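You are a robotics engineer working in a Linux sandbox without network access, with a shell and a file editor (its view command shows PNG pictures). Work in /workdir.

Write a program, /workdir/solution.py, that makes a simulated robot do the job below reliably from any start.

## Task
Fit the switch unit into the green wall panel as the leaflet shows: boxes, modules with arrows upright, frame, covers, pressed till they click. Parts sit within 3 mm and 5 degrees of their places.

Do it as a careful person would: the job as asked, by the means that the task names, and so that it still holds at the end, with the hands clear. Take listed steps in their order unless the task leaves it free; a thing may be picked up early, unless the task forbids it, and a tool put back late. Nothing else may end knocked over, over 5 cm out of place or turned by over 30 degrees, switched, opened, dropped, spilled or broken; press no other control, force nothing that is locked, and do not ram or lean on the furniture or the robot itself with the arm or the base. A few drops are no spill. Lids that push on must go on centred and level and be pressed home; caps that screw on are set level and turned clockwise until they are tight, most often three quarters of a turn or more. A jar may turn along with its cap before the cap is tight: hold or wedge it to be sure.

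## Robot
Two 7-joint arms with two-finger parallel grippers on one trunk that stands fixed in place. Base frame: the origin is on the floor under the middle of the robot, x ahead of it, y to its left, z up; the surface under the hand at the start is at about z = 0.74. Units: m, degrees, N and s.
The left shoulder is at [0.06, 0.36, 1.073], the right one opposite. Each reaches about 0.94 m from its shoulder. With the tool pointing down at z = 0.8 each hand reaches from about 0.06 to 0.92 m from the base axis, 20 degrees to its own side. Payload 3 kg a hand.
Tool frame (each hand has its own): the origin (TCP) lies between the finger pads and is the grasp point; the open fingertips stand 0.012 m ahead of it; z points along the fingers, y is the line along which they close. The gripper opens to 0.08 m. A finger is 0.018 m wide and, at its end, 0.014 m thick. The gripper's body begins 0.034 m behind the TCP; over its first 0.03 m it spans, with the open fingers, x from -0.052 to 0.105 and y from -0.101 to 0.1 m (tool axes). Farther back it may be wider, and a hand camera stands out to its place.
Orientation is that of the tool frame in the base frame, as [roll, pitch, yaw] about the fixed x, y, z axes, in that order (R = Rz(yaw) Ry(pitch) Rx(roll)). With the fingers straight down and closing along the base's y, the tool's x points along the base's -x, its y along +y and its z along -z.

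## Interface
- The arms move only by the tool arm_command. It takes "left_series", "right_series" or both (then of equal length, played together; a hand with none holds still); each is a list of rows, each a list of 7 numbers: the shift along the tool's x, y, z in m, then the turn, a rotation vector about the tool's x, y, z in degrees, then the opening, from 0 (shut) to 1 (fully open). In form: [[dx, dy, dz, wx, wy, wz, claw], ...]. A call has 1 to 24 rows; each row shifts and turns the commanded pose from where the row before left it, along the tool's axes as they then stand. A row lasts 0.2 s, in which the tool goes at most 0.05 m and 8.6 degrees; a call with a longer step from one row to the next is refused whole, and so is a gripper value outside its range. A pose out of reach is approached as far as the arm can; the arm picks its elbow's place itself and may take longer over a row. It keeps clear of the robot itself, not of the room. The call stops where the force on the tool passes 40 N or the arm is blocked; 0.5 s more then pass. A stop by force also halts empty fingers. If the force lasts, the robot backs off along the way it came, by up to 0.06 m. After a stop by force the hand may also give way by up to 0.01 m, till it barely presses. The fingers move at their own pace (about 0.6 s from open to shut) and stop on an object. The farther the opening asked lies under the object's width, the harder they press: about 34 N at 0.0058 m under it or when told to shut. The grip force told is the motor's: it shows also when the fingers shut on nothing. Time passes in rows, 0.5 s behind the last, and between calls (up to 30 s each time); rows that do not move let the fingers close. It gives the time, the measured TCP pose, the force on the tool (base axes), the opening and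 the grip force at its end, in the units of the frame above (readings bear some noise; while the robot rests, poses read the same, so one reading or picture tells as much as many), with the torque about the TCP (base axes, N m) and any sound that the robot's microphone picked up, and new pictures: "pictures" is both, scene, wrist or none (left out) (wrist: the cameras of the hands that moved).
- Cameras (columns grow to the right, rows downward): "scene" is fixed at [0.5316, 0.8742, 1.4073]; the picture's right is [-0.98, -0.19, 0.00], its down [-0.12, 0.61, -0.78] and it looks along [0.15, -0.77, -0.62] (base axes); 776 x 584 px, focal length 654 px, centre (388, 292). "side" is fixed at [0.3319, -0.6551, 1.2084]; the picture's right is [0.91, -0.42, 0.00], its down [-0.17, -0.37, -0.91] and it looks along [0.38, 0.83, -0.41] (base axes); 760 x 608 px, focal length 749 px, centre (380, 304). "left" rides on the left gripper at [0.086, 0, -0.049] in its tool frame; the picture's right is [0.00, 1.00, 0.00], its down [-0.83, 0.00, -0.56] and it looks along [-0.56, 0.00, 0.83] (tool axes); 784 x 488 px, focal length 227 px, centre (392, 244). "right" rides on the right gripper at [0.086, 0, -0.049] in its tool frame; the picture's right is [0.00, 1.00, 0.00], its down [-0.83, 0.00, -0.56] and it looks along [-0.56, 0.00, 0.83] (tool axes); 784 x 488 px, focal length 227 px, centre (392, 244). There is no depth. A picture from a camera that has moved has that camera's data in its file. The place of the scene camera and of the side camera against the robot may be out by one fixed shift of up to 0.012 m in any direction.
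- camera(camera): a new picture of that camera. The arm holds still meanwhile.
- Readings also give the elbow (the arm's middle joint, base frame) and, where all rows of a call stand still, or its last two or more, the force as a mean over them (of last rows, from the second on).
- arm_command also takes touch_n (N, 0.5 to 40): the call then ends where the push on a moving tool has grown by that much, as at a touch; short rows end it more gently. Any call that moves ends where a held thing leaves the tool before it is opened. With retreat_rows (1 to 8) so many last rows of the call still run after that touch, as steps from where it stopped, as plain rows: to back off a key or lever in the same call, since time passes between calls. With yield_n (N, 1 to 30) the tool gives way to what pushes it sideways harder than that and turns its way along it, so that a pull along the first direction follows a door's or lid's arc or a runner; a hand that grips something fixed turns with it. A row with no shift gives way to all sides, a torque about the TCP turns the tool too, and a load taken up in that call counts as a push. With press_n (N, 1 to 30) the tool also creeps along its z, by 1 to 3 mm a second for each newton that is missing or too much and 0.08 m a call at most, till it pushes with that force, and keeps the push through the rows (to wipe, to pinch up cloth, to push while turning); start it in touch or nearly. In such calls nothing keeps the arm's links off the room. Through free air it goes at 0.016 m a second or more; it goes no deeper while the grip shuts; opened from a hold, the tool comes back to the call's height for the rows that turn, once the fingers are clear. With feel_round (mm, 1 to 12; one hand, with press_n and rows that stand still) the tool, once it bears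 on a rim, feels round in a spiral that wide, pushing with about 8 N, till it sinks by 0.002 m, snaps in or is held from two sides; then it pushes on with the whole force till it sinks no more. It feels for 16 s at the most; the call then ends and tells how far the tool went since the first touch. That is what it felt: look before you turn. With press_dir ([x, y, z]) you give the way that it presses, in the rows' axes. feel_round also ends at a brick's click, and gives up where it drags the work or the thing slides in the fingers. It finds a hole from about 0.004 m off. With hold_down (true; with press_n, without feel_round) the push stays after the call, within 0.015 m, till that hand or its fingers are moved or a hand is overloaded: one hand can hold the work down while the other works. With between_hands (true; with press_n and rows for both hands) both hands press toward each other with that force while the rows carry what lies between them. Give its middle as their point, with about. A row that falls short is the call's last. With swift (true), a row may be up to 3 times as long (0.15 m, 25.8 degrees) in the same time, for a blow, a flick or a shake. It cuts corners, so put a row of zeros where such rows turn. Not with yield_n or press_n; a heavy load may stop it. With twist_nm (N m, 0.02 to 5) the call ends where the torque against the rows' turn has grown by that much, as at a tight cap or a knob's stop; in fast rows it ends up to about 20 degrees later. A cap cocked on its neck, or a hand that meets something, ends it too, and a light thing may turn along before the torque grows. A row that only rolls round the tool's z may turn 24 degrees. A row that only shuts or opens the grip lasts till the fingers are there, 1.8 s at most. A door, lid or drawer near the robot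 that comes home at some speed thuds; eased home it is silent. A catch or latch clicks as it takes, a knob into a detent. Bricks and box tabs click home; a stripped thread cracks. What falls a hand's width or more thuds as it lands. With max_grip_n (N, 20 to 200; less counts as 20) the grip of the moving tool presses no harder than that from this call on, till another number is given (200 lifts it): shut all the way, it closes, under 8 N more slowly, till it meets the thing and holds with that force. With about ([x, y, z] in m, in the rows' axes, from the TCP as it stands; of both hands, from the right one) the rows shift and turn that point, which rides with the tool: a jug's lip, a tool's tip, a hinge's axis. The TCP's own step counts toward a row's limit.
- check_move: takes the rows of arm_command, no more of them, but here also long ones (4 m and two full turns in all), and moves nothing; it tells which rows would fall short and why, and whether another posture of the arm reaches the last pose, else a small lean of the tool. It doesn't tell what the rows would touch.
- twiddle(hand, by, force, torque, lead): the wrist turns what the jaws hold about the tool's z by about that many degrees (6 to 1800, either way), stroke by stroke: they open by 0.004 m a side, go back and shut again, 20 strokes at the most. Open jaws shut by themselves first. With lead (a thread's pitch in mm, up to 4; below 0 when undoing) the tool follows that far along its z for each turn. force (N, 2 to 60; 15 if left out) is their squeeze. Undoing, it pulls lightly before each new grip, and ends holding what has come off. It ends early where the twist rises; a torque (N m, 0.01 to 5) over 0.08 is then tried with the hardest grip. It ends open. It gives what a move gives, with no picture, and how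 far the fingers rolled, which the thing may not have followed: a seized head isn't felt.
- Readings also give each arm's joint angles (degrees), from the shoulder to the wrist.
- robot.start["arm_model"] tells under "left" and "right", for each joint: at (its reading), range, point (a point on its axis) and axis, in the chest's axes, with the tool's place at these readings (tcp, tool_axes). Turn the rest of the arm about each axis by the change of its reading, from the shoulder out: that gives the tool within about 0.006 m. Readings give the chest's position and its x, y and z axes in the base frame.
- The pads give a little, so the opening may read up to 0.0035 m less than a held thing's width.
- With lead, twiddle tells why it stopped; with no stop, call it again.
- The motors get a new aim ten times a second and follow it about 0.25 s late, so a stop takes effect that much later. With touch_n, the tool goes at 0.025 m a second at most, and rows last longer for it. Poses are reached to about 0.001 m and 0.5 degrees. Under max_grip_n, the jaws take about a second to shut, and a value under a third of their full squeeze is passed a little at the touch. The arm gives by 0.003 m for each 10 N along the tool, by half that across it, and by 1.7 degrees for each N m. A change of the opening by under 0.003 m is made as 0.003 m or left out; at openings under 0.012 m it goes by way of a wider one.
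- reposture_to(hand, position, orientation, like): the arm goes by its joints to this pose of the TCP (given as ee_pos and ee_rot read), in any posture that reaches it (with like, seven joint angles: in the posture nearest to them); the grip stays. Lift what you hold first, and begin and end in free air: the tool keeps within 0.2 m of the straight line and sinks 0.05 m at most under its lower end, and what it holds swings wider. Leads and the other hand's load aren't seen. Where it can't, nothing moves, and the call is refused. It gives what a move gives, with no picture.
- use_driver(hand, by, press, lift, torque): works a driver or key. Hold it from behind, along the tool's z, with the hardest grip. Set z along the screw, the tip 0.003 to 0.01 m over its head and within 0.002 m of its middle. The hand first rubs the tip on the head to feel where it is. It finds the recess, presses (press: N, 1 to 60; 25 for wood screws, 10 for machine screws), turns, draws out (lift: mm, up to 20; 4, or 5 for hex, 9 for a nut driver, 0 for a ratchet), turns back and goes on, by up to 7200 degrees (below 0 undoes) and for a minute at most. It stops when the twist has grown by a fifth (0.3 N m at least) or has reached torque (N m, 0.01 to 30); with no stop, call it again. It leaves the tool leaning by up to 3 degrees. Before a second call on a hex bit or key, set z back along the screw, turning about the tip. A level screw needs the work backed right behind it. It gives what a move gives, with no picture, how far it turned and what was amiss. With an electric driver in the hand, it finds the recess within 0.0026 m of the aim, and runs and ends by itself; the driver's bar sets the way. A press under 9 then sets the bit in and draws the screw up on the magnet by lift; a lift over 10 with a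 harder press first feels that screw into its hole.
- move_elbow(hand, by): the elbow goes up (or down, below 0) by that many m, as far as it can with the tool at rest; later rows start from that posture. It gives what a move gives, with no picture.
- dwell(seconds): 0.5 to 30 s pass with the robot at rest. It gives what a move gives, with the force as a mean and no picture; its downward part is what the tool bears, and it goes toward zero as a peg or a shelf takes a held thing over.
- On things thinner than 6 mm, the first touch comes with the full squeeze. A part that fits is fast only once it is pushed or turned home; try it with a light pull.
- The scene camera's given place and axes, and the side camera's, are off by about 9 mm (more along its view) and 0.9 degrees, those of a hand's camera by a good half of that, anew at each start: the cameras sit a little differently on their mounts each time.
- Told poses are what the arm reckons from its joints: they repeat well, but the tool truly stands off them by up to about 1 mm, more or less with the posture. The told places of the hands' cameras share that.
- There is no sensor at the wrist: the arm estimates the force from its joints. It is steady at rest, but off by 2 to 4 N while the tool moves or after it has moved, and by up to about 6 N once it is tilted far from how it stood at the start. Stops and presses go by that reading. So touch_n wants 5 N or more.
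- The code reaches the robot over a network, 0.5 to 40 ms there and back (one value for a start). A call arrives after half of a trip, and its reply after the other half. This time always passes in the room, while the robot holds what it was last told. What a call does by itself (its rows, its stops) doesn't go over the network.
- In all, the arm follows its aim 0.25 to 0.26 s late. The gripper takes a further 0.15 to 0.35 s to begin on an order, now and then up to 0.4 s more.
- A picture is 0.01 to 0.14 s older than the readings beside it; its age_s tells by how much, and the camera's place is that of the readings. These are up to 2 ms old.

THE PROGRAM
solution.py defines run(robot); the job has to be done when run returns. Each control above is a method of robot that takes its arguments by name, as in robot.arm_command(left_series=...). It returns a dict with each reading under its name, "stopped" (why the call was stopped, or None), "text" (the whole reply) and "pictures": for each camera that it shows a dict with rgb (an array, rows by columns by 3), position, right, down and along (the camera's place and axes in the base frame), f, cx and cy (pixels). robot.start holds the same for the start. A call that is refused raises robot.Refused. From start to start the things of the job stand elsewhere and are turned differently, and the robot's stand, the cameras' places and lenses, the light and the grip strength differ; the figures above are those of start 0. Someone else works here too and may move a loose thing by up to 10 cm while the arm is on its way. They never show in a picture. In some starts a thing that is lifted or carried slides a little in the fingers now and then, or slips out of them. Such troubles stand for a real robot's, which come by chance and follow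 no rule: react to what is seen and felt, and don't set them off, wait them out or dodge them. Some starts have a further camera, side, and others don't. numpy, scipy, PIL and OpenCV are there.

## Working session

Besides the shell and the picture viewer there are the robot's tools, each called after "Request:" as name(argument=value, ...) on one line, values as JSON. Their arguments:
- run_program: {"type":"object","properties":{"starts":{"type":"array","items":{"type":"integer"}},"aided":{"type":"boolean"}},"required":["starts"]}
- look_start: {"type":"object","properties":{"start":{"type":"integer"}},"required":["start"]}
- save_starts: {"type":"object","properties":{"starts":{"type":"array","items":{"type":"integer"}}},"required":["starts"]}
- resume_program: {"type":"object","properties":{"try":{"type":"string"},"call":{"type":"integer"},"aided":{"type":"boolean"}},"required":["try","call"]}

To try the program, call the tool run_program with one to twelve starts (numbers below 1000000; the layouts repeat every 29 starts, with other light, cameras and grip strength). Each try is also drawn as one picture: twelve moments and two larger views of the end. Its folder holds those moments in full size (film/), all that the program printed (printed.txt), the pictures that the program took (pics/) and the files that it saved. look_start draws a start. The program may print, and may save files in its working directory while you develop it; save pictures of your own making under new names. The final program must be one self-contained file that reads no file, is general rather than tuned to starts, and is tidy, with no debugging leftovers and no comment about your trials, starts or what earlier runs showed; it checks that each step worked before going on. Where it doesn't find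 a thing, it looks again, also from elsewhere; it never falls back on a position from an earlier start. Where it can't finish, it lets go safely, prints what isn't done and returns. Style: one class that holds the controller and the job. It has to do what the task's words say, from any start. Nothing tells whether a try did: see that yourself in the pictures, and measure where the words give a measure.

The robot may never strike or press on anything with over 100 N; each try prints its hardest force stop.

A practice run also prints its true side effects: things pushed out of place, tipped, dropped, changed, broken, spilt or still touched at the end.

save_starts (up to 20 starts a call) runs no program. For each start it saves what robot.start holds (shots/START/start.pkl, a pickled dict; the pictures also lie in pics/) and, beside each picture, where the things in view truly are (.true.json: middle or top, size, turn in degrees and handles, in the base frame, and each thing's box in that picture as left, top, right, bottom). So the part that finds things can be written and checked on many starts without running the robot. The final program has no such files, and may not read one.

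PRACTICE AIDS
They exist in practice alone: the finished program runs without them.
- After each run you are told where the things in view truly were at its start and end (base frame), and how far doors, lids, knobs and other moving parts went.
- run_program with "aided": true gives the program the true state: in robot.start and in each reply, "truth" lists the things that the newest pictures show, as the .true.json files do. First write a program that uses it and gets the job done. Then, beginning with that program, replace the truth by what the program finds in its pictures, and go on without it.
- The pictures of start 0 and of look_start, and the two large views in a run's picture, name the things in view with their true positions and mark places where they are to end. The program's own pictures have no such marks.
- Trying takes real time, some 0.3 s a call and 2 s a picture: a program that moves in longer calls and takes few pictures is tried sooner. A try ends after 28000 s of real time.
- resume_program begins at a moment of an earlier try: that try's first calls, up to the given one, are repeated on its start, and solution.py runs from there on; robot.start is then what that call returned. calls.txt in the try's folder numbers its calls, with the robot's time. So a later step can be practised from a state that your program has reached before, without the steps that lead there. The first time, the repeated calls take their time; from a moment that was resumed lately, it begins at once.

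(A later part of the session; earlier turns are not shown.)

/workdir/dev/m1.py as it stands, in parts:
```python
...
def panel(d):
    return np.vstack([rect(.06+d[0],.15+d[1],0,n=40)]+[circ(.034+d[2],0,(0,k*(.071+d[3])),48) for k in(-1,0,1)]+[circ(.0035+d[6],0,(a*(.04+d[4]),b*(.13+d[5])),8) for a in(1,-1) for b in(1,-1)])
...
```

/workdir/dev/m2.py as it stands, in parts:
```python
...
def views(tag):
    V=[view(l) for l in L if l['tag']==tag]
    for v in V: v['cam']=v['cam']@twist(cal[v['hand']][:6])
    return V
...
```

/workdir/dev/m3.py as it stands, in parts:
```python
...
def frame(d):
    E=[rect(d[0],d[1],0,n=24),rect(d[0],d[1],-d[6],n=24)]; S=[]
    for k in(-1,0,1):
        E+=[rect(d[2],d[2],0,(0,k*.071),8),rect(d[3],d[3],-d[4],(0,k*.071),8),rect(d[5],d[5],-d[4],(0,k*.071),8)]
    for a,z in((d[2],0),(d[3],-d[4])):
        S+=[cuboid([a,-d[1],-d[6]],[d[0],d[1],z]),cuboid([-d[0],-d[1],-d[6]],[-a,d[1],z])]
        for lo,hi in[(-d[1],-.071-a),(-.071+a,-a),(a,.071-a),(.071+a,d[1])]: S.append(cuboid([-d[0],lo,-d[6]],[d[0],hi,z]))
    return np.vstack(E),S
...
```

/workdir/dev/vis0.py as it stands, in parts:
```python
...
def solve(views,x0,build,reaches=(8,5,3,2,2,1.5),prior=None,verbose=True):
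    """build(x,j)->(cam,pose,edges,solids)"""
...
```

View /workdir/view/a.png

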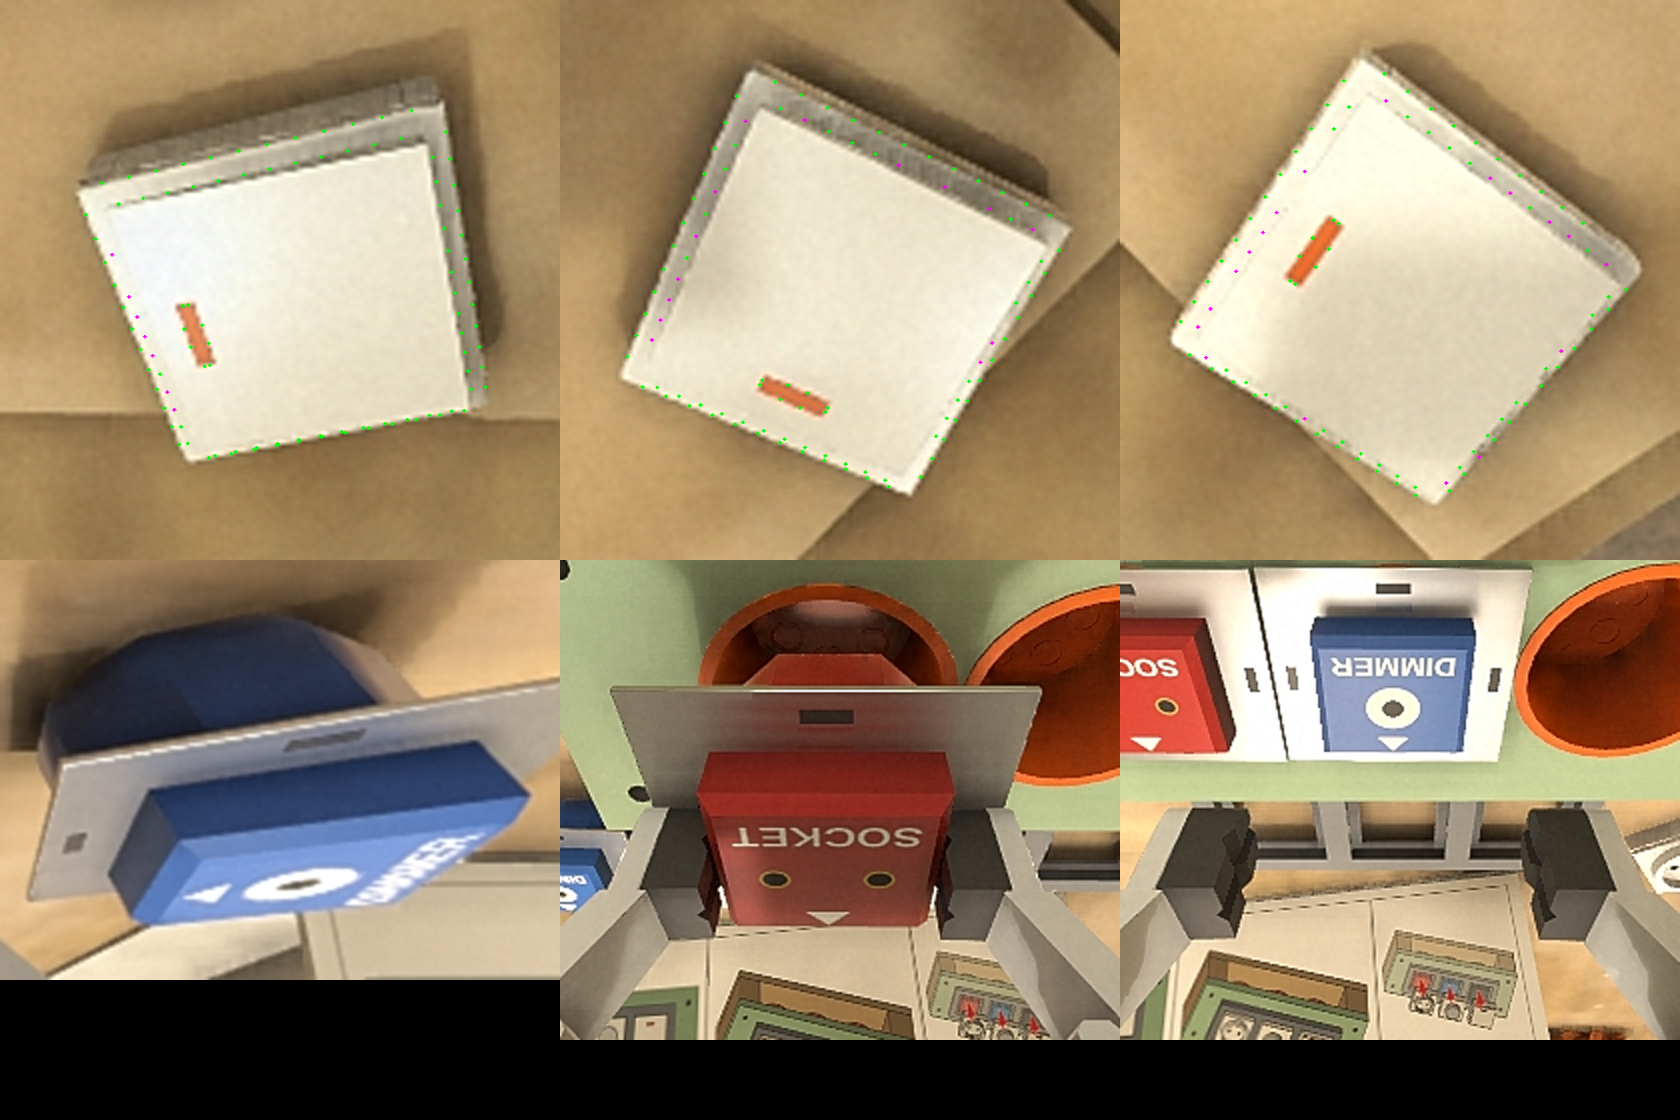

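```bash
cd /workdir; mkdir -p src; cat > src/1_head.py <<'E'
"""Fit the switch unit into the wall panel: boxes, modules, frame, covers.

Lengths are in millimetres and angles in degrees; poses are 4 x 4 matrices.
In a part's own frame x points up the wall (along a module's arrow) and z out of it.
"""
from itertools import product
from types import SimpleNamespace as Record

import cv2
import numpy as np
from numpy.linalg import inv, norm
from scipy.spatial.transform import Rotation


# ---------------------------------------------------------------- geometry

def shift(x=0.0, y=0.0, z=0.0):
    pose = np.eye(4)
    pose[:3, 3] = x, y, z
    return pose


def turn(x=0.0, y=0.0, z=0.0):
    """The pose that turns by a rotation vector."""
    pose = np.eye(4)
    pose[:3, :3] = cv2.Rodrigues(np.radians([float(x), float(y), float(z)]))[0]
    return pose


def twist(vector):
    return shift(*vector[:3]) @ turn(*vector[3:6])


def untwist(pose):
    return np.r_[pose[:3, 3], Rotation.from_matrix(pose[:3, :3]).as_rotvec(degrees=True)]


def apply(pose, points):
    """Points (n, 3) under one pose, or under each of a stack of poses."""
    return points @ np.swapaxes(pose[..., :3, :3], -1, -2) + pose[..., None, :3, 3]


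def angle(a, b):
    return np.degrees(np.arccos(np.clip(a @ b / norm(a) / norm(b), -1, 1)))


def wrap(degrees):
    return (degrees + 180) % 360 - 180


def grid(xs, ys, zs):
    return np.array(list(product(xs, ys, zs)), float)


def outline(corners, z, step=4.5):
    """Samples (point, tangent) along the sides of a level polygon."""
    corners, rows = np.array(corners, float), []
    for a, b in zip(corners, np.roll(corners, -1, axis=0)):
        count = max(1, round(norm(b - a) / step))
        rows += [[*(a + (b - a) * (i + 1) / (count + 1)), z, *(b - a) / norm(b - a), 0] for i in range(count)]
    return np.array(rows)


def rectangle(a, b, z, x=0.0, y=0.0, step=4.5):
    return outline([(x + a, y + b), (x - a, y + b), (x - a, y - b), (x + a, y - b)], z, step)


def circle(radius, z, x=0.0, y=0.0):
    t = np.linspace(0, 2 * np.pi, max(8, round(radius * 1.5)), endpoint=False)
    return np.c_[x + radius * np.cos(t), y + radius * np.sin(t), 0 * t + z, -np.sin(t), np.cos(t), 0 * t]


def cuboid(low, high):
    """A convex solid is a table of faces: outward normal, distance from the origin."""
    return np.r_[np.c_[np.eye(3), high], np.c_[-np.eye(3), -np.array(low, float)]]


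def prism(bottom, z0, top, z1, sides=4):
    """A regular upright solid, given by the distance of its sides from the axis at both ends."""
    t, slope = np.linspace(0, 2 * np.pi, sides, endpoint=False), (bottom - top) / (z1 - z0)
    faces = np.c_[np.cos(t), np.sin(t), 0 * t + slope, 0 * t + bottom + slope * z0] / np.hypot(1, slope)
    return np.r_[faces, [[0, 0, 1, z1], [0, 0, -1, -z0]]]


def move_edges(pose, edges):
    return np.c_[apply(pose, edges[:, :3]), edges[:, 3:] @ pose[:3, :3].T]


def move_solids(pose, solids):
    normals = [solid[:, :3] @ pose[:3, :3].T for solid in solids]
    return [np.c_[n, solid[:, 3] + n @ pose[:3, 3]] for n, solid in zip(normals, solids)]


def hidden(points, eye, solids):
    """Which points have one of the solids between them and the eye."""
    covered = np.zeros(len(points), bool)
    for solid in solids:
        rate = (eye - points) @ solid[:, :3].T + 1e-9
        cut = (solid[:, 3] - 0.15 - points @ solid[:, :3].T) / rate
        covered |= np.where(rate < 0, cut, 0).max(1).clip(0) < np.where(rate > 0, cut, 1).min(1)
    return covered


def clearance(points, solids):
    """A lower bound for the gap between points and solids; negative where they overlap."""
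    return min(((points @ solid[:, :3].T - solid[:, 3]).max(-1).min() for solid in solids), default=1e3)


# ---------------------------------------------------------------- the kit

PITCH = 71.0        # between the panel's holes
HOLES = (PITCH, 0.0, -PITCH)


def shape(edges, solids, **facts):
    """What a camera sees of a part (edges), what fills space (solids), and how it is handled.

    half, low, high: its extent;  seat: its origin's height over the panel when it is home;
    width, tip: the gap between the fingers and the height of their tips when it is held;
    turns: the turns about z that leave it the same;  entry: how far over its seat it first meets the unit.
    """
    return Record(edges=np.vstack(edges), solids=solids, **facts)


def module_shape(*prints):
    slots = [rectangle(1.5, 4.5, 0, x=s * 29.8) for s in (1, -1)] + [rectangle(4.5, 1.5, 0, y=s * 29.8) for s in (1, -1)]
    edges = [rectangle(35.2, 35.2, 0), rectangle(21.2, 21.2, 0), rectangle(21.2, 21.2, 9), *slots]
    if prints:
        edges += [rectangle(19, 19, 12), outline([(17.7, 0), (11.9, 4.6), (11.9, -4.6)], 12, 3), *prints]
    solids = [prism(35.2, -1.5, 35.2, 0), prism(21.2, 0, 21.2, 9), prism(21.2, 9, 19, 12), prism(27, -28, 27, -1.5, 8)]
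    return shape(edges, solids, family="module", half=(35.2, 35.2), low=-28, high=12, seat=3.0,
                 width=42.4, tip=1.0, turns=(0,), entry=27)


def cover_shape(edges, solids, high, turns):
    return shape([rectangle(27.5, 27.5, 0, step=3.5), rectangle(27.5, 27.5, -12, step=6), *edges],
                 [prism(27.5, -12, 27.5, 0), *solids], family="cover", half=(27.5, 27.5), low=-12, high=high,
                 seat=17.0, width=55.0, tip=-9.5, turns=turns, entry=11)


def rocker_shape():
    key = shift(z=4.0) @ turn(y=-3.0)
    return cover_shape([move_edges(key, rectangle(24.8, 24.8, 0, step=6)), move_edges(key, rectangle(1.5, 6, 0, x=-16.8, step=3))],
                       move_solids(key, [prism(24.8, -6, 24.8, 0)]), 5.5, (0,))


def frame_shape():
    edges, solids = [rectangle(40.1, 111.1, 0), rectangle(40.1, 111.1, -9, step=9)], []
    for y in HOLES:
        edges += [rectangle(28.4, 28.4, 0, y=y, step=6), rectangle(22.1, 22.1, -7, y=y, step=6)]
    for half, top in ((28.4, 0), (22.1, -7)):
        solids += [cuboid((half, -111.1, -9), (40.1, 111.1, top)), cuboid((-40.1, -111.1, -9), (-half, 111.1, top))]
        bars = [(-111.1, -PITCH - half), (half - PITCH, -half), (half, PITCH - half), (PITCH + half, 111.1)]
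        solids += [cuboid((-40.1, a, -9), (40.1, b, top)) for a, b in bars]
    return shape(edges, solids, family="frame", half=(40.1, 111.1), low=-9, high=0, seat=12.0,
                 width=14.2, tip=-6.0, turns=(0, 180), entry=12)


SHAPES = {
    "panel": shape([rectangle(60, 150, 0)] + [circle(3.75, 0, x, y) for x in (40.1, -40.1) for y in (133.4, -133.4)],
                   [cuboid((-60, -150, -64), (60, 150, 0))], family="panel", half=(60, 150), low=-64, high=0),
    "box": shape([circle(35.25, 0), circle(31.3, 0)],
                 [prism(35.1, -1.5, 35.1, 0, 24), prism(33.2, -47, 33.2, -1.5, 24)], family="box", half=(35.3, 35.3),
                 low=-47, high=0, seat=1.5, width=66.6, tip=-23.0, turns=tuple(range(0, 360, 30)), entry=46),
    "module": module_shape(),
    "switch module": module_shape(rectangle(8.3, 7.4, 12, x=1.0)),
    "dimmer module": module_shape(circle(7.4, 12, x=1.1), circle(2.95, 12, x=1.1)),
    "socket module": module_shape(circle(2.2, 12, y=9.6), circle(2.2, 12, y=-9.6)),
    "frame": frame_shape(),
    "cover": cover_shape([], [], 0, (0,)),
    "rocker cover": rocker_shape(),
    "knob cover": cover_shape([circle(16.4, 11.8)], [prism(16.3, 0, 16.3, 11.8, 24)], 12, (0, 90, 180, 270)),
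    "socket cover": cover_shape([circle(23.5, 6.6), circle(19.3, 6.6), circle(2.55, 0.5, y=9.5), circle(2.55, 0.5, y=-9.5)],
                                [prism(23.4, 0, 23.4, 0.5, 24)], 7, (0, 180)),
}

# The leaflet's steps: each part with the place of its hole along the panel.
STEPS = [("box", 0.0), ("box", PITCH), ("box", -PITCH),
         ("dimmer module", 0.0), ("switch module", PITCH), ("socket module", -PITCH),
         ("frame", 0.0),
         ("socket cover", -PITCH), ("rocker cover", PITCH), ("knob cover", 0.0)]

# The leaflet's stand, from the middle of its front edge on the table.
LEAFLET_FACE = turn(y=27.0)
LEAFLET = move_solids(LEAFLET_FACE, [cuboid((0, -210, -10), (150, 210, 300))])


# ---------------------------------------------------------------- the robot

HANDS = ("left", "right")
SIDE = {"left": 1.0, "right": -1.0}
TABLE = 740.0
DOWN = turn(y=180)                                            # fingers down, closing along y
CAMERA = shift(86, 0, -49) @ turn(y=-34.2) @ turn(z=90)       # a hand's camera as drawn, in the tool's frame
FINGERTIP = 12.0
WRIST = (207.0, 88.0)       # from the TCP to the wrist's middle: back along the tool, then across it
ARM = 719.0                 # the longest stretch from the shoulder to the wrist
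ROLL = (-209.0, 119.0)      # range of the last joint
BODY = np.vstack([grid(np.linspace(-32, 32, 5), np.linspace(-102, 102, 15), [-34]),
                  grid([-34, 0, 34], [-102, -70, 70, 102], [-60, -95]),
                  grid([-52, 52], [-40, 0, 40], [-50, -95, -140, -200]),
                  grid([0], [-55, 55], [-140, -200]),
                  grid([62, 85, 108], [-24, 0, 24], [-34, -75])])

# Spreads (x, y, z, then turns) that a fit allows about its first guess.
FREE = (30, 30, 30, 30, 30, 30)
LEVEL = (10, 10, 0.7, 0.2, 0.2, 5)
E
cat > src/3_vision.py <<'E'
    # ------------------------------------------------------------ pictures

    def keep_view(self, hand, picture):
        """Store a hand's picture with the pose it was taken from and its colours relative to the wood."""
        rgb = np.asarray(picture["rgb"], np.float32)
        logs = np.log(cv2.GaussianBlur(rgb, (0, 0), 0.7) + 4)
        tone = np.dstack([logs[..., 0] - logs[..., 1], logs[..., 2] - logs[..., 1], logs[..., 1]])
        some = tone[::4, ::4].reshape(-1, 3)
        warm = some[(abs(some[:, 0] - 0.22) < 0.16) & (abs(some[:, 1] + 0.42) < 0.2) & (some[:, 2] > 4)]
        if len(warm) > 2000 or hand not in self.wood:
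            self.wood[hand] = np.median(warm, axis=0) if len(warm) else np.array([0.21, -0.38, 4.9])
        self.view = Record(hand=hand, tool=self.tool(hand), opening=self.opening(hand), held=self.held,
                           image=np.log(rgb + 40), tone=(tone - self.wood[hand]).astype(np.float32), slopes=None,
                           f=picture["f"], centre=np.array([picture["cx"], picture["cy"]]) - 0.5)
        return self.view

    def eye(self, view):
        return view.tool @ self.mount[view.hand]

    def project(self, view, points):
        """Pixels of points in the base frame, and whether each lies in the picture."""
        local = apply(inv(self.eye(view)), points)
        pixels = local[..., :2] / np.maximum(local[..., 2:], 1.0) * view.f + view.centre
        inside = (local[..., 2] > 15) & ((pixels > 4) & (pixels < np.array(view.image.shape[1::-1]) - 5)).all(-1)
        return pixels, inside

    @staticmethod
    def sample(image, pixels, method=cv2.INTER_LINEAR):
        flat = pixels.reshape(-1, 2).clip(-9, 9999).astype(np.float32)
        block = np.resize(flat, (len(flat) // 1000 + 1, 1000, 2))
        values = cv2.remap(image, block[..., 0], block[..., 1], method, borderMode=cv2.BORDER_REPLICATE)
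        return values.reshape(-1, image.shape[2])[:len(flat)].reshape(*pixels.shape[:-1], -1)

    def tones(self, view, points):
        """Redness, blueness and brightness (logarithms, against the wood) at points in the base frame."""
        return np.moveaxis(self.sample(view.tone, self.project(view, points)[0]), -1, 0)

    @staticmethod
    def in_hand(view):
        """The solids of the hand that a picture shows, in the base frame."""
        solids = [cuboid((-40, -110, -110), (45, 110, -31))]
        for side in (1, -1):
            for inner, outer, back, front in ((-1, 15, -14, 13.5), (1, 29, -40, -6)):
                ys = sorted(side * (view.opening / 2 + offset) for offset in (inner, outer))
                solids.append(cuboid((-11, ys[0], back), (11.5, ys[1], front)))
        return move_solids(view.tool, solids)

    def seen(self, view, points, solids=()):
        return self.project(view, points)[1] & ~hidden(points, self.eye(view)[:3, 3], [*solids, *self.in_hand(view)])

    def visible_edges(self, view, model, pose, others):
        solids = [*move_solids(pose, model.solids), *others]
        return model.edges[self.seen(view, apply(pose, model.edges[:, :3]), solids)]

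    def normals(self, view, edges, poses):
        """Pixels of edge samples, the picture's direction across each edge, and whether they are in view."""
        pixels, inside = self.project(view, apply(poses, edges[:, :3]))
        along = self.project(view, apply(poses, edges[:, :3] + 0.1 * edges[:, 3:]))[0] - pixels
        along /= norm(along, axis=-1, keepdims=True) + 1e-9
        return pixels, along[..., ::-1] * (1, -1), inside

    def trace(self, view, edges, pose, reach):
        """For each edge sample: its normal, the signed way in pixels to the picture's edge, and that edge's weight."""
        pixels, normal, inside = self.normals(view, edges, pose)
        steps = np.arange(-reach - 1, reach + 1.1, 0.5)
        line = pixels[:, None] + steps[:, None] * normal[:, None]
        beside = normal[:, None, ::-1] * (0.8, -0.8)
        profile = self.sample(view.image, np.array([line - beside, line, line + beside]), cv2.INTER_CUBIC).mean(0)
        change = np.exp(profile[:, 3:]) - np.exp(profile[:, :-3])
        change /= np.exp(profile).mean((1, 2))[:, None, None]
        grey = change.mean(-1, keepdims=True)
        slope, steps = norm(grey + 2 * (change - grey), axis=-1), steps[:-3] + 0.75
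        before, here, after = slope[:, :-2], slope[:, 1:-1], slope[:, 2:]
        merit = ((here >= before) & (here > after)) * np.sqrt(here) * np.exp(-(steps[1:-1] / reach) ** 2)
        rows, best = np.arange(len(edges)), merit.argmax(1)
        a, b, c = before[rows, best], here[rows, best], after[rows, best]
        way = steps[1:-1][best] + 0.25 * np.clip((a - c) / np.minimum(a - 2 * b + c, -1e-6), -2, 2)
        return normal, way, (merit[rows, best] > 0) * inside * np.clip((b - 0.04) / 0.12, 0, 1)

    def rates(self, view, pose, points, normal):
        """How many pixels each sample moves across its edge per unit twist of the pose that carries it."""
        to_eye = inv(self.eye(view)) @ pose
        local = apply(to_eye, points)
        push = np.c_[normal, -(normal * local[:, :2]).sum(1) / local[:, 2]] * view.f / local[:, 2:]
        own = push @ to_eye[:3, :3]
        return np.c_[own, np.radians(np.cross(points, own))], -np.c_[push, np.radians(np.cross(local, push))]

    def fit(self, views, model, pose, spread=FREE, reaches=(5, 4, 3, 2, 2, 1.5), others=(), calibrate=False):
        """Draw a model's edges onto those of the pictures; optionally adjust the camera's mount as well."""
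        hand, first = views[0].hand, pose
        stiffness = 1 / np.r_[spread, [20, 20, 20, 3, 3, 3] if calibrate else [1e-6] * 6] ** 2
        for number, reach in enumerate(reaches):
            if number % 3 == 0:
                shown = [self.visible_edges(view, model, pose, others) for view in views]
            rows, ways, weights = [np.zeros((0, 12))], [np.zeros(0)], [np.zeros(0)]
            for view, edges in zip(views, shown):
                if len(edges):
                    normal, way, weight = self.trace(view, edges, pose, reach)
                    rows.append(np.hstack(self.rates(view, pose, edges[:, :3], normal)))
                    ways.append(way)
                    weights.append(weight)
            rows, ways, weights = np.vstack(rows), np.concatenate(ways), np.concatenate(weights)
            offset, step = np.r_[untwist(inv(first) @ pose), untwist(inv(CAMERA) @ self.mount[hand])], np.zeros(12)
            offset[6:] *= calibrate
            for scale in (1.0, 0.4, 0.25):
                trusted = rows.T * weights / (1 + ((ways - rows @ step) / (scale * reach)) ** 2)
                step = np.linalg.solve(trusted @ rows + np.diag(stiffness), trusted @ ways - stiffness * offset)
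            pose = pose @ twist(step[:6])
            if calibrate:
                self.mount[hand] = self.mount[hand] @ twist(step[6:])
        return pose

    def match(self, view, model, pose, others=()):
        """The share of a model's visible edges that the picture shows where they should be."""
        edges = self.visible_edges(view, model, pose, others)
        if len(edges) < 0.2 * len(model.edges):
            return 0.0
        _, way, weight = self.trace(view, edges, pose, 2)
        return float(np.mean(weight * np.exp(-(way / 0.9) ** 2)))

    def rank(self, view, model, poses, others=()):
        """Many guesses for a pose, sorted by how much contrast lies across the model's edges."""
        if view.slopes is None:
            grey = view.image.mean(-1, keepdims=True)
            image = cv2.GaussianBlur(grey + 2 * (view.image - grey), (0, 0), 0.8)
            dx, dy = cv2.Sobel(image, -1, 1, 0, scale=1 / 8), cv2.Sobel(image, -1, 0, 1, scale=1 / 8)
            xx, xy, yy = (dx * dx).sum(-1), (dx * dy).sum(-1), (dy * dy).sum(-1)
            view.slopes = cv2.GaussianBlur(np.dstack([xx - yy, 2 * xy]) / (xx + yy + 0.004)[..., None], (0, 0), 1.3)
        poses = np.array(poses)
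        edges = self.visible_edges(view, model, poses[len(poses) // 2], others)
        if not len(edges):
            return poses
        pixels, normal, inside = self.normals(view, edges[::len(edges) // 70 + 1], poses)
        doubled = np.stack([normal[..., 0] ** 2 - normal[..., 1] ** 2, 2 * normal[..., 0] * normal[..., 1]], -1)
        return poses[np.argsort(-((self.sample(view.slopes, pixels) * doubled).sum(-1) * inside).sum(-1))]

    # ------------------------------------------------------------ finding things

    @staticmethod
    def colours(red, blue, light):
        green = (red < -0.2) & (blue < 0.2) & (blue > -0.1) & (light > -0.5)
        azure = blue - red > 0.85
        plain = (red < -0.06) & (blue > 0.15) & ~green & ~azure
        return Record(green=green, blue=azure, plain=plain, orange=(red > 0.3) & (blue < -0.1),
                      red=(red > 0.3) & (blue >= -0.1), black=plain & (light < -0.55), white=plain & (light > -0.35),
                      wood=(abs(red) < 0.13) & (abs(blue + 0.05) < 0.19))

    def plan_view(self, view, z, cell=3.0):
        """The picture laid flat on the level z around the camera: its points and their colours."""
        x, y, height = self.eye(view)[:3, 3]
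        radius = 1.9 * (height - z)
        span = np.arange(-radius, radius, cell)
        points = np.dstack([*np.meshgrid(x + span, y + span, indexing="ij"), np.full((len(span),) * 2, z)])
        shown = self.seen(view, points.reshape(-1, 3)).reshape(points.shape[:2])
        shown &= norm(points[..., :2] - (x, y), axis=-1) < radius
        colours = self.colours(*self.tones(view, points))
        return points, Record(**{name: mask & shown for name, mask in vars(colours).items()})

    def blobs(self, view, family):
        """Points on the sight lines to patches that have the colour and size of a family of parts."""
        points, colours = self.plan_view(view, TABLE + 35)
        masks = {"box": [(colours.orange, 70)], "cover": [(colours.white, 50)], "frame": [(colours.plain, 85)],
                 "module": [(colours.red, 42), (colours.blue, 42), (colours.black, 42)]}[family]
        found = []
        for mask, size in masks:
            mask = mask.astype(np.float32)
            inner, outer = (cv2.GaussianBlur(mask, (0, 0), size / 3 * share) for share in (0.3, 0.75))
            response = inner - outer
            peaks = (response == cv2.dilate(response, np.ones((9, 9)))) & (response > 0.12)
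            found += zip(response[peaks], points[peaks])
        return [point for _, point in sorted(found, key=lambda item: -item[0])]

    def fit_blob(self, view, family, point):
        """The best pose of a part of the family near a sight line: first lying flat, then tilted."""
        model, eye = SHAPES[family], self.eye(view)[:3, 3]
        spins = {"box": [0], "frame": range(0, 180, 6)}.get(family, range(0, 90, 9))
        offsets = grid(np.arange(-15, 16, 3), np.arange(-15, 16, 3), [0])
        if family == "frame":
            offsets = grid(np.arange(-21, 22, 3.5), np.arange(-91, 92, 3.5), [0])
        floors = [TABLE + 12, TABLE]
        if clearance(point[None], self.solids_of(self.panel)) < 70:
            floors.append(self.panel.pose[2, 3] + 6)
        best = (0.0, None)
        tilts = [(0, 0)] + [(19 * np.cos(t), 19 * np.sin(t)) for t in np.radians(range(0, 360, 60))]
        for tilt, floor in product(tilts[:1] if family == "frame" else tilts, floors):
            if any(tilt) and (best[0] > 0.72 or best[0] < 0.2 or floor == TABLE):
                continue
            middle = eye + (point - eye) * (floor + (model.high - 1.5 * model.low) / 1.5 - eye[2]) / (point[2] - eye[2])
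            guesses = np.array([shift(*middle[:2], floor - model.low - 4 * any(tilt)) @ turn(*tilt) @ turn(z=spin) for spin in spins])
            guesses = (guesses[:, None] @ np.array([shift(*offset) for offset in offsets])).reshape(-1, 4, 4)
            pose = self.fit([view], model, self.rank(view, model, guesses)[0], (10, 10, 10, 12, 12, 20))
            best = max(best, (self.match(view, model, pose), pose), key=lambda item: item[0])
        return best

    def identify(self, view, family, pose):
        """Tell from its face which module or cover this is and turn its pose upright; None if it is neither."""
        def face(spin, xs, ys, z):
            return self.tones(view, apply(pose @ turn(z=spin), grid(xs, ys, [z])))

        if family == "module":
            def arrow(spin):
                lettering, blank = (face(spin, xs, np.r_[-15:-6, 7:16], 12)[2].mean() for xs in (range(-15, -10), range(11, 17)))
                return lettering + face(spin, [13, 14], [-1, 0, 1], 12)[2].mean() - 2 * blank

            spin = max(range(0, 360, 90), key=arrow)
            red, blue, _ = np.median(face(spin, range(6, 16, 2), [-14, -11, 11, 14], 12), axis=1)
            name = "socket" if red > 0.2 else "dimmer" if blue - red > 0.8 else "switch"
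            return (name + " module", pose @ turn(z=spin)) if arrow(spin) > 0.25 else None
        if family == "cover":
            marks = {spin: np.sort(face(spin, np.arange(-21, -12), np.arange(-6, 7), 3)[0])[-25:].mean() for spin in range(0, 360, 90)}
            spin = max(marks, key=marks.get)
            if marks[spin] - np.median(list(marks.values())) > 0.2:
                return "rocker cover", pose @ turn(z=spin)
            spots = {spin: np.sort(face(spin, range(-3, 4), range(7, 13), 0.5)[2])[:6].mean() for spin in range(0, 360, 90)}
            middle = np.median(face(0, range(-12, 13, 3), range(-12, 13, 3), 0.5)[2])
            for spin in (0, 90):
                if max(spots[spin], spots[spin + 180]) < min(middle, spots[spin + 90], spots[(spin + 270) % 360]) - 0.3:
                    return "socket cover", pose @ turn(z=spin)
            return "knob cover", pose
        return family, pose

    def detect(self, view, families):
        """All loose parts of these families that a picture shows."""
        found = []
        for family in families:
            for point in self.blobs(view, family)[:7]:
                if self.leaflet is not None and clearance(point[None], move_solids(self.leaflet, LEAFLET)) < 0:
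                    continue
                score, pose = self.fit_blob(view, family, point)
                named = self.identify(view, family, pose) if score > 0.35 else None
                if named:
                    model = SHAPES[named[0]]
                    pose = self.fit([view], model, named[1], reaches=(3, 2, 2, 1.5))
                    part = Record(name=named[0], pose=pose, score=self.match(view, model, pose), views=[view])
                    if part.score > 0.45 and -15 < pose[2, 3] + model.low - TABLE < 130:
                        found.append(part)
        return found
E
```

```text
(no output)
```

```bash
cd /workdir && ls -la . src dev runs && cat src/1_head.py
```

```text
.:
total 40
drwxr-xr-x  9 agent agent 4096 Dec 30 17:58 .
drwxr-xr-x 22 root  root  4096 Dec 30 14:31 ..
drwxr-xr-x  3 agent agent 4096 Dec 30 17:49 dev
drwxr-xr-x  2 agent agent 4096 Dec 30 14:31 pics
drwxr-xr-x  8 agent agent 4096 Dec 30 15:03 runs
drwxr-xr-x 42 agent agent 4096 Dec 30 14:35 shots
-rw-r--r--  1 agent agent 1165 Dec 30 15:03 solution.py
drwxr-xr-x  2 agent agent 4096 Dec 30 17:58 src
drwxr-xr-x  3 agent agent 4096 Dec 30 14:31 start0
drwxr-xr-x  2 agent agent 4096 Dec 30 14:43 view

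dev:
total 56
drwxr-xr-x 3 agent agent 4096 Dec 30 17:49 .
drwxr-xr-x 9 agent agent 4096 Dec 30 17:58 ..
drwxr-xr-x 2 agent agent 4096 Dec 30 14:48 __pycache__
-rw-r--r-- 1 agent agent 2799 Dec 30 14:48 base.py
-rw-r--r-- 1 agent agent  501 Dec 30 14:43 cal1.pkl
-rw-r--r-- 1 agent agent 1327 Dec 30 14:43 m1.py
-rw-r--r-- 1 agent agent 2072 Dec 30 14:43 m2.py
-rw-r--r-- 1 agent agent 3193 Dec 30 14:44 m3.py
-rw-r--r-- 1 agent agent 2074 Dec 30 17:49 m4.py
-rw-r--r-- 1 agent agent  877 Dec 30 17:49 m5.py
-rw-r--r-- 1 agent agent  554 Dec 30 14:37 mos.py
-rw-r--r-- 1 agent agent  475 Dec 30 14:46 show.py
-rw-r--r-- 1 agent agent 4878 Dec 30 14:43 vis0.py

runs:
total 32
drwxr-xr-x 8 agent agent 4096 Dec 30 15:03 .
drwxr-xr-x 9 agent agent 4096 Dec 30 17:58 ..
drwxr-xr-x 4 agent agent 4096 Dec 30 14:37 003_start0
drwxr-xr-x 4 agent agent 4096 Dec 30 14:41 004_start1
drwxr-xr-x 4 agent agent 4096 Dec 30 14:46 005_start1
drwxr-xr-x 4 agent agent 4096 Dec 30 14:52 006_start1
drwxr-xr-x 4 agent agent 4096 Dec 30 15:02 007_start1
drwxr-xr-x 4 agent agent 4096 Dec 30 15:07 008_start1

src:
total 36
drwxr-xr-x 2 agent agent  4096 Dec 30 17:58 .
drwxr-xr-x 9 agent agent  4096 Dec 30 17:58 ..
-rw-r--r-- 1 agent agent  9160 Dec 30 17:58 1_head.py
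-rw-r--r-- 1 agent agent 14754 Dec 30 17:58 3_vision.py
"""Fit the switch unit into the wall panel: boxes, modules, frame, covers.

Lengths are in millimetres and angles in degrees; poses are 4 x 4 matrices.
In a part's own frame x points up the wall (along a module's arrow) and z out of it.
"""
from itertools import product
from types import SimpleNamespace as Record

import cv2
import numpy as np
from numpy.linalg import inv, norm
from scipy.spatial.transform import Rotation


# ---------------------------------------------------------------- geometry

def shift(x=0.0, y=0.0, z=0.0):
    pose = np.eye(4)
    pose[:3, 3] = x, y, z
    return pose


def turn(x=0.0, y=0.0, z=0.0):
    """The pose that turns by a rotation vector."""
    pose = np.eye(4)
    pose[:3, :3] = cv2.Rodrigues(np.radians([float(x), float(y), float(z)]))[0]
    return pose


def twist(vector):
    return shift(*vector[:3]) @ turn(*vector[3:6])


def untwist(pose):
    return np.r_[pose[:3, 3], Rotation.from_matrix(pose[:3, :3]).as_rotvec(degrees=True)]


def apply(pose, points):
    """Points (n, 3) under one pose, or under each of a stack of poses."""
    return points @ np.swapaxes(pose[..., :3, :3], -1, -2) + pose[..., None, :3, 3]


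def angle(a, b):
    return np.degrees(np.arccos(np.clip(a @ b / norm(a) / norm(b), -1, 1)))


def wrap(degrees):
    return (degrees + 180) % 360 - 180


def grid(xs, ys, zs):
    return np.array(list(product(xs, ys, zs)), float)


def outline(corners, z, step=4.5):
    """Samples (point, tangent) along the sides of a level polygon."""
    corners, rows = np.array(corners, float), []
    for a, b in zip(corners, np.roll(corners, -1, axis=0)):
        count = max(1, round(norm(b - a) / step))
        rows += [[*(a + (b - a) * (i + 1) / (count + 1)), z, *(b - a) / norm(b - a), 0] for i in range(count)]
    return np.array(rows)


def rectangle(a, b, z, x=0.0, y=0.0, step=4.5):
    return outline([(x + a, y + b), (x - a, y + b), (x - a, y - b), (x + a, y - b)], z, step)


def circle(radius, z, x=0.0, y=0.0):
    t = np.linspace(0, 2 * np.pi, max(8, round(radius * 1.5)), endpoint=False)
    return np.c_[x + radius * np.cos(t), y + radius * np.sin(t), 0 * t + z, -np.sin(t), np.cos(t), 0 * t]


def cuboid(low, high):
    """A convex solid is a table of faces: outward normal, distance from the origin."""
    return np.r_[np.c_[np.eye(3), high], np.c_[-np.eye(3), -np.array(low, float)]]


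def prism(bottom, z0, top, z1, sides=4):
    """A regular upright solid, given by the distance of its sides from the axis at both ends."""
    t, slope = np.linspace(0, 2 * np.pi, sides, endpoint=False), (bottom - top) / (z1 - z0)
    faces = np.c_[np.cos(t), np.sin(t), 0 * t + slope, 0 * t + bottom + slope * z0] / np.hypot(1, slope)
    return np.r_[faces, [[0, 0, 1, z1], [0, 0, -1, -z0]]]


def move_edges(pose, edges):
    return np.c_[apply(pose, edges[:, :3]), edges[:, 3:] @ pose[:3, :3].T]


def move_solids(pose, solids):
    normals = [solid[:, :3] @ pose[:3, :3].T for solid in solids]
    return [np.c_[n, solid[:, 3] + n @ pose[:3, 3]] for n, solid in zip(normals, solids)]


def hidden(points, eye, solids):
    """Which points have one of the solids between them and the eye."""
    covered = np.zeros(len(points), bool)
    for solid in solids:
        rate = (eye - points) @ solid[:, :3].T + 1e-9
        cut = (solid[:, 3] - 0.15 - points @ solid[:, :3].T) / rate
        covered |= np.where(rate < 0, cut, 0).max(1).clip(0) < np.where(rate > 0, cut, 1).min(1)
    return covered


def clearance(points, solids):
    """A lower bound for the gap between points and solids; negative where they overlap."""
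    return min(((points @ solid[:, :3].T - solid[:, 3]).max(-1).min() for solid in solids), default=1e3)


# ---------------------------------------------------------------- the kit

PITCH = 71.0        # between the panel's holes
HOLES = (PITCH, 0.0, -PITCH)


def shape(edges, solids, **facts):
    """What a camera sees of a part (edges), what fills space (solids), and how it is handled.

    half, low, high: its extent;  seat: its origin's height over the panel when it is home;
    width, tip: the gap between the fingers and the height of their tips when it is held;
    turns: the turns about z that leave it the same;  entry: how far over its seat it first meets the unit.
    """
    return Record(edges=np.vstack(edges), solids=solids, **facts)


def module_shape(*prints):
    slots = [rectangle(1.5, 4.5, 0, x=s * 29.8) for s in (1, -1)] + [rectangle(4.5, 1.5, 0, y=s * 29.8) for s in (1, -1)]
    edges = [rectangle(35.2, 35.2, 0), rectangle(21.2, 21.2, 0), rectangle(21.2, 21.2, 9), *slots]
    if prints:
        edges += [rectangle(19, 19, 12), outline([(17.7, 0), (11.9, 4.6), (11.9, -4.6)], 12, 3), *prints]
    solids = [prism(35.2, -1.5, 35.2, 0), prism(21.2, 0, 21.2, 9), prism(21.2, 9, 19, 12), prism(27, -28, 27, -1.5, 8)]
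    return shape(edges, solids, family="module", half=(35.2, 35.2), low=-28, high=12, seat=3.0,
                 width=42.4, tip=1.0, turns=(0,), entry=27)


def cover_shape(edges, solids, high, turns):
    return shape([rectangle(27.5, 27.5, 0, step=3.5), rectangle(27.5, 27.5, -12, step=6), *edges],
                 [prism(27.5, -12, 27.5, 0), *solids], family="cover", half=(27.5, 27.5), low=-12, high=high,
                 seat=17.0, width=55.0, tip=-9.5, turns=turns, entry=11)


def rocker_shape():
    key = shift(z=4.0) @ turn(y=-3.0)
    return cover_shape([move_edges(key, rectangle(24.8, 24.8, 0, step=6)), move_edges(key, rectangle(1.5, 6, 0, x=-16.8, step=3))],
                       move_solids(key, [prism(24.8, -6, 24.8, 0)]), 5.5, (0,))


def frame_shape():
    edges, solids = [rectangle(40.1, 111.1, 0), rectangle(40.1, 111.1, -9, step=9)], []
    for y in HOLES:
        edges += [rectangle(28.4, 28.4, 0, y=y, step=6), rectangle(22.1, 22.1, -7, y=y, step=6)]
    for half, top in ((28.4, 0), (22.1, -7)):
        solids += [cuboid((half, -111.1, -9), (40.1, 111.1, top)), cuboid((-40.1, -111.1, -9), (-half, 111.1, top))]
        bars = [(-111.1, -PITCH - half), (half - PITCH, -half), (half, PITCH - half), (PITCH + half, 111.1)]
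        solids += [cuboid((-40.1, a, -9), (40.1, b, top)) for a, b in bars]
    return shape(edges, solids, family="frame", half=(40.1, 111.1), low=-9, high=0, seat=12.0,
                 width=14.2, tip=-6.0, turns=(0, 180), entry=12)


SHAPES = {
    "panel": shape([rectangle(60, 150, 0)] + [circle(3.75, 0, x, y) for x in (40.1, -40.1) for y in (133.4, -133.4)],
                   [cuboid((-60, -150, -64), (60, 150, 0))], family="panel", half=(60, 150), low=-64, high=0),
    "box": shape([circle(35.25, 0), circle(31.3, 0)],
                 [prism(35.1, -1.5, 35.1, 0, 24), prism(33.2, -47, 33.2, -1.5, 24)], family="box", half=(35.3, 35.3),
                 low=-47, high=0, seat=1.5, width=66.6, tip=-23.0, turns=tuple(range(0, 360, 30)), entry=46),
    "module": module_shape(),
    "switch module": module_shape(rectangle(8.3, 7.4, 12, x=1.0)),
    "dimmer module": module_shape(circle(7.4, 12, x=1.1), circle(2.95, 12, x=1.1)),
    "socket module": module_shape(circle(2.2, 12, y=9.6), circle(2.2, 12, y=-9.6)),
    "frame": frame_shape(),
    "cover": cover_shape([], [], 0, (0,)),
    "rocker cover": rocker_shape(),
    "knob cover": cover_shape([circle(16.4, 11.8)], [prism(16.3, 0, 16.3, 11.8, 24)], 12, (0, 90, 180, 270)),
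    "socket cover": cover_shape([circle(23.5, 6.6), circle(19.3, 6.6), circle(2.55, 0.5, y=9.5), circle(2.55, 0.5, y=-9.5)],
                                [prism(23.4, 0, 23.4, 0.5, 24)], 7, (0, 180)),
}

# The leaflet's steps: each part with the place of its hole along the panel.
STEPS = [("box", 0.0), ("box", PITCH), ("box", -PITCH),
         ("dimmer module", 0.0), ("switch module", PITCH), ("socket module", -PITCH),
         ("frame", 0.0),
         ("socket cover", -PITCH), ("rocker cover", PITCH), ("knob cover", 0.0)]

# The leaflet's stand, from the middle of its front edge on the table.
LEAFLET_FACE = turn(y=27.0)
LEAFLET = move_solids(LEAFLET_FACE, [cuboid((0, -210, -10), (150, 210, 300))])


# ---------------------------------------------------------------- the robot

HANDS = ("left", "right")
SIDE = {"left": 1.0, "right": -1.0}
TABLE = 740.0
DOWN = turn(y=180)                                            # fingers down, closing along y
CAMERA = shift(86, 0, -49) @ turn(y=-34.2) @ turn(z=90)       # a hand's camera as drawn, in the tool's frame
FINGERTIP = 12.0
WRIST = (207.0, 88.0)       # from the TCP to the wrist's middle: back along the tool, then across it
ARM = 719.0                 # the longest stretch from the shoulder to the wrist
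ROLL = (-209.0, 119.0)      # range of the last joint
BODY = np.vstack([grid(np.linspace(-32, 32, 5), np.linspace(-102, 102, 15), [-34]),
                  grid([-34, 0, 34], [-102, -70, 70, 102], [-60, -95]),
                  grid([-52, 52], [-40, 0, 40], [-50, -95, -140, -200]),
                  grid([0], [-55, 55], [-140, -200]),
                  grid([62, 85, 108], [-24, 0, 24], [-34, -75])])

# Spreads (x, y, z, then turns) that a fit allows about its first guess.
FREE = (30, 30, 30, 30, 30, 30)
LEVEL = (10, 10, 0.7, 0.2, 0.2, 5)
```

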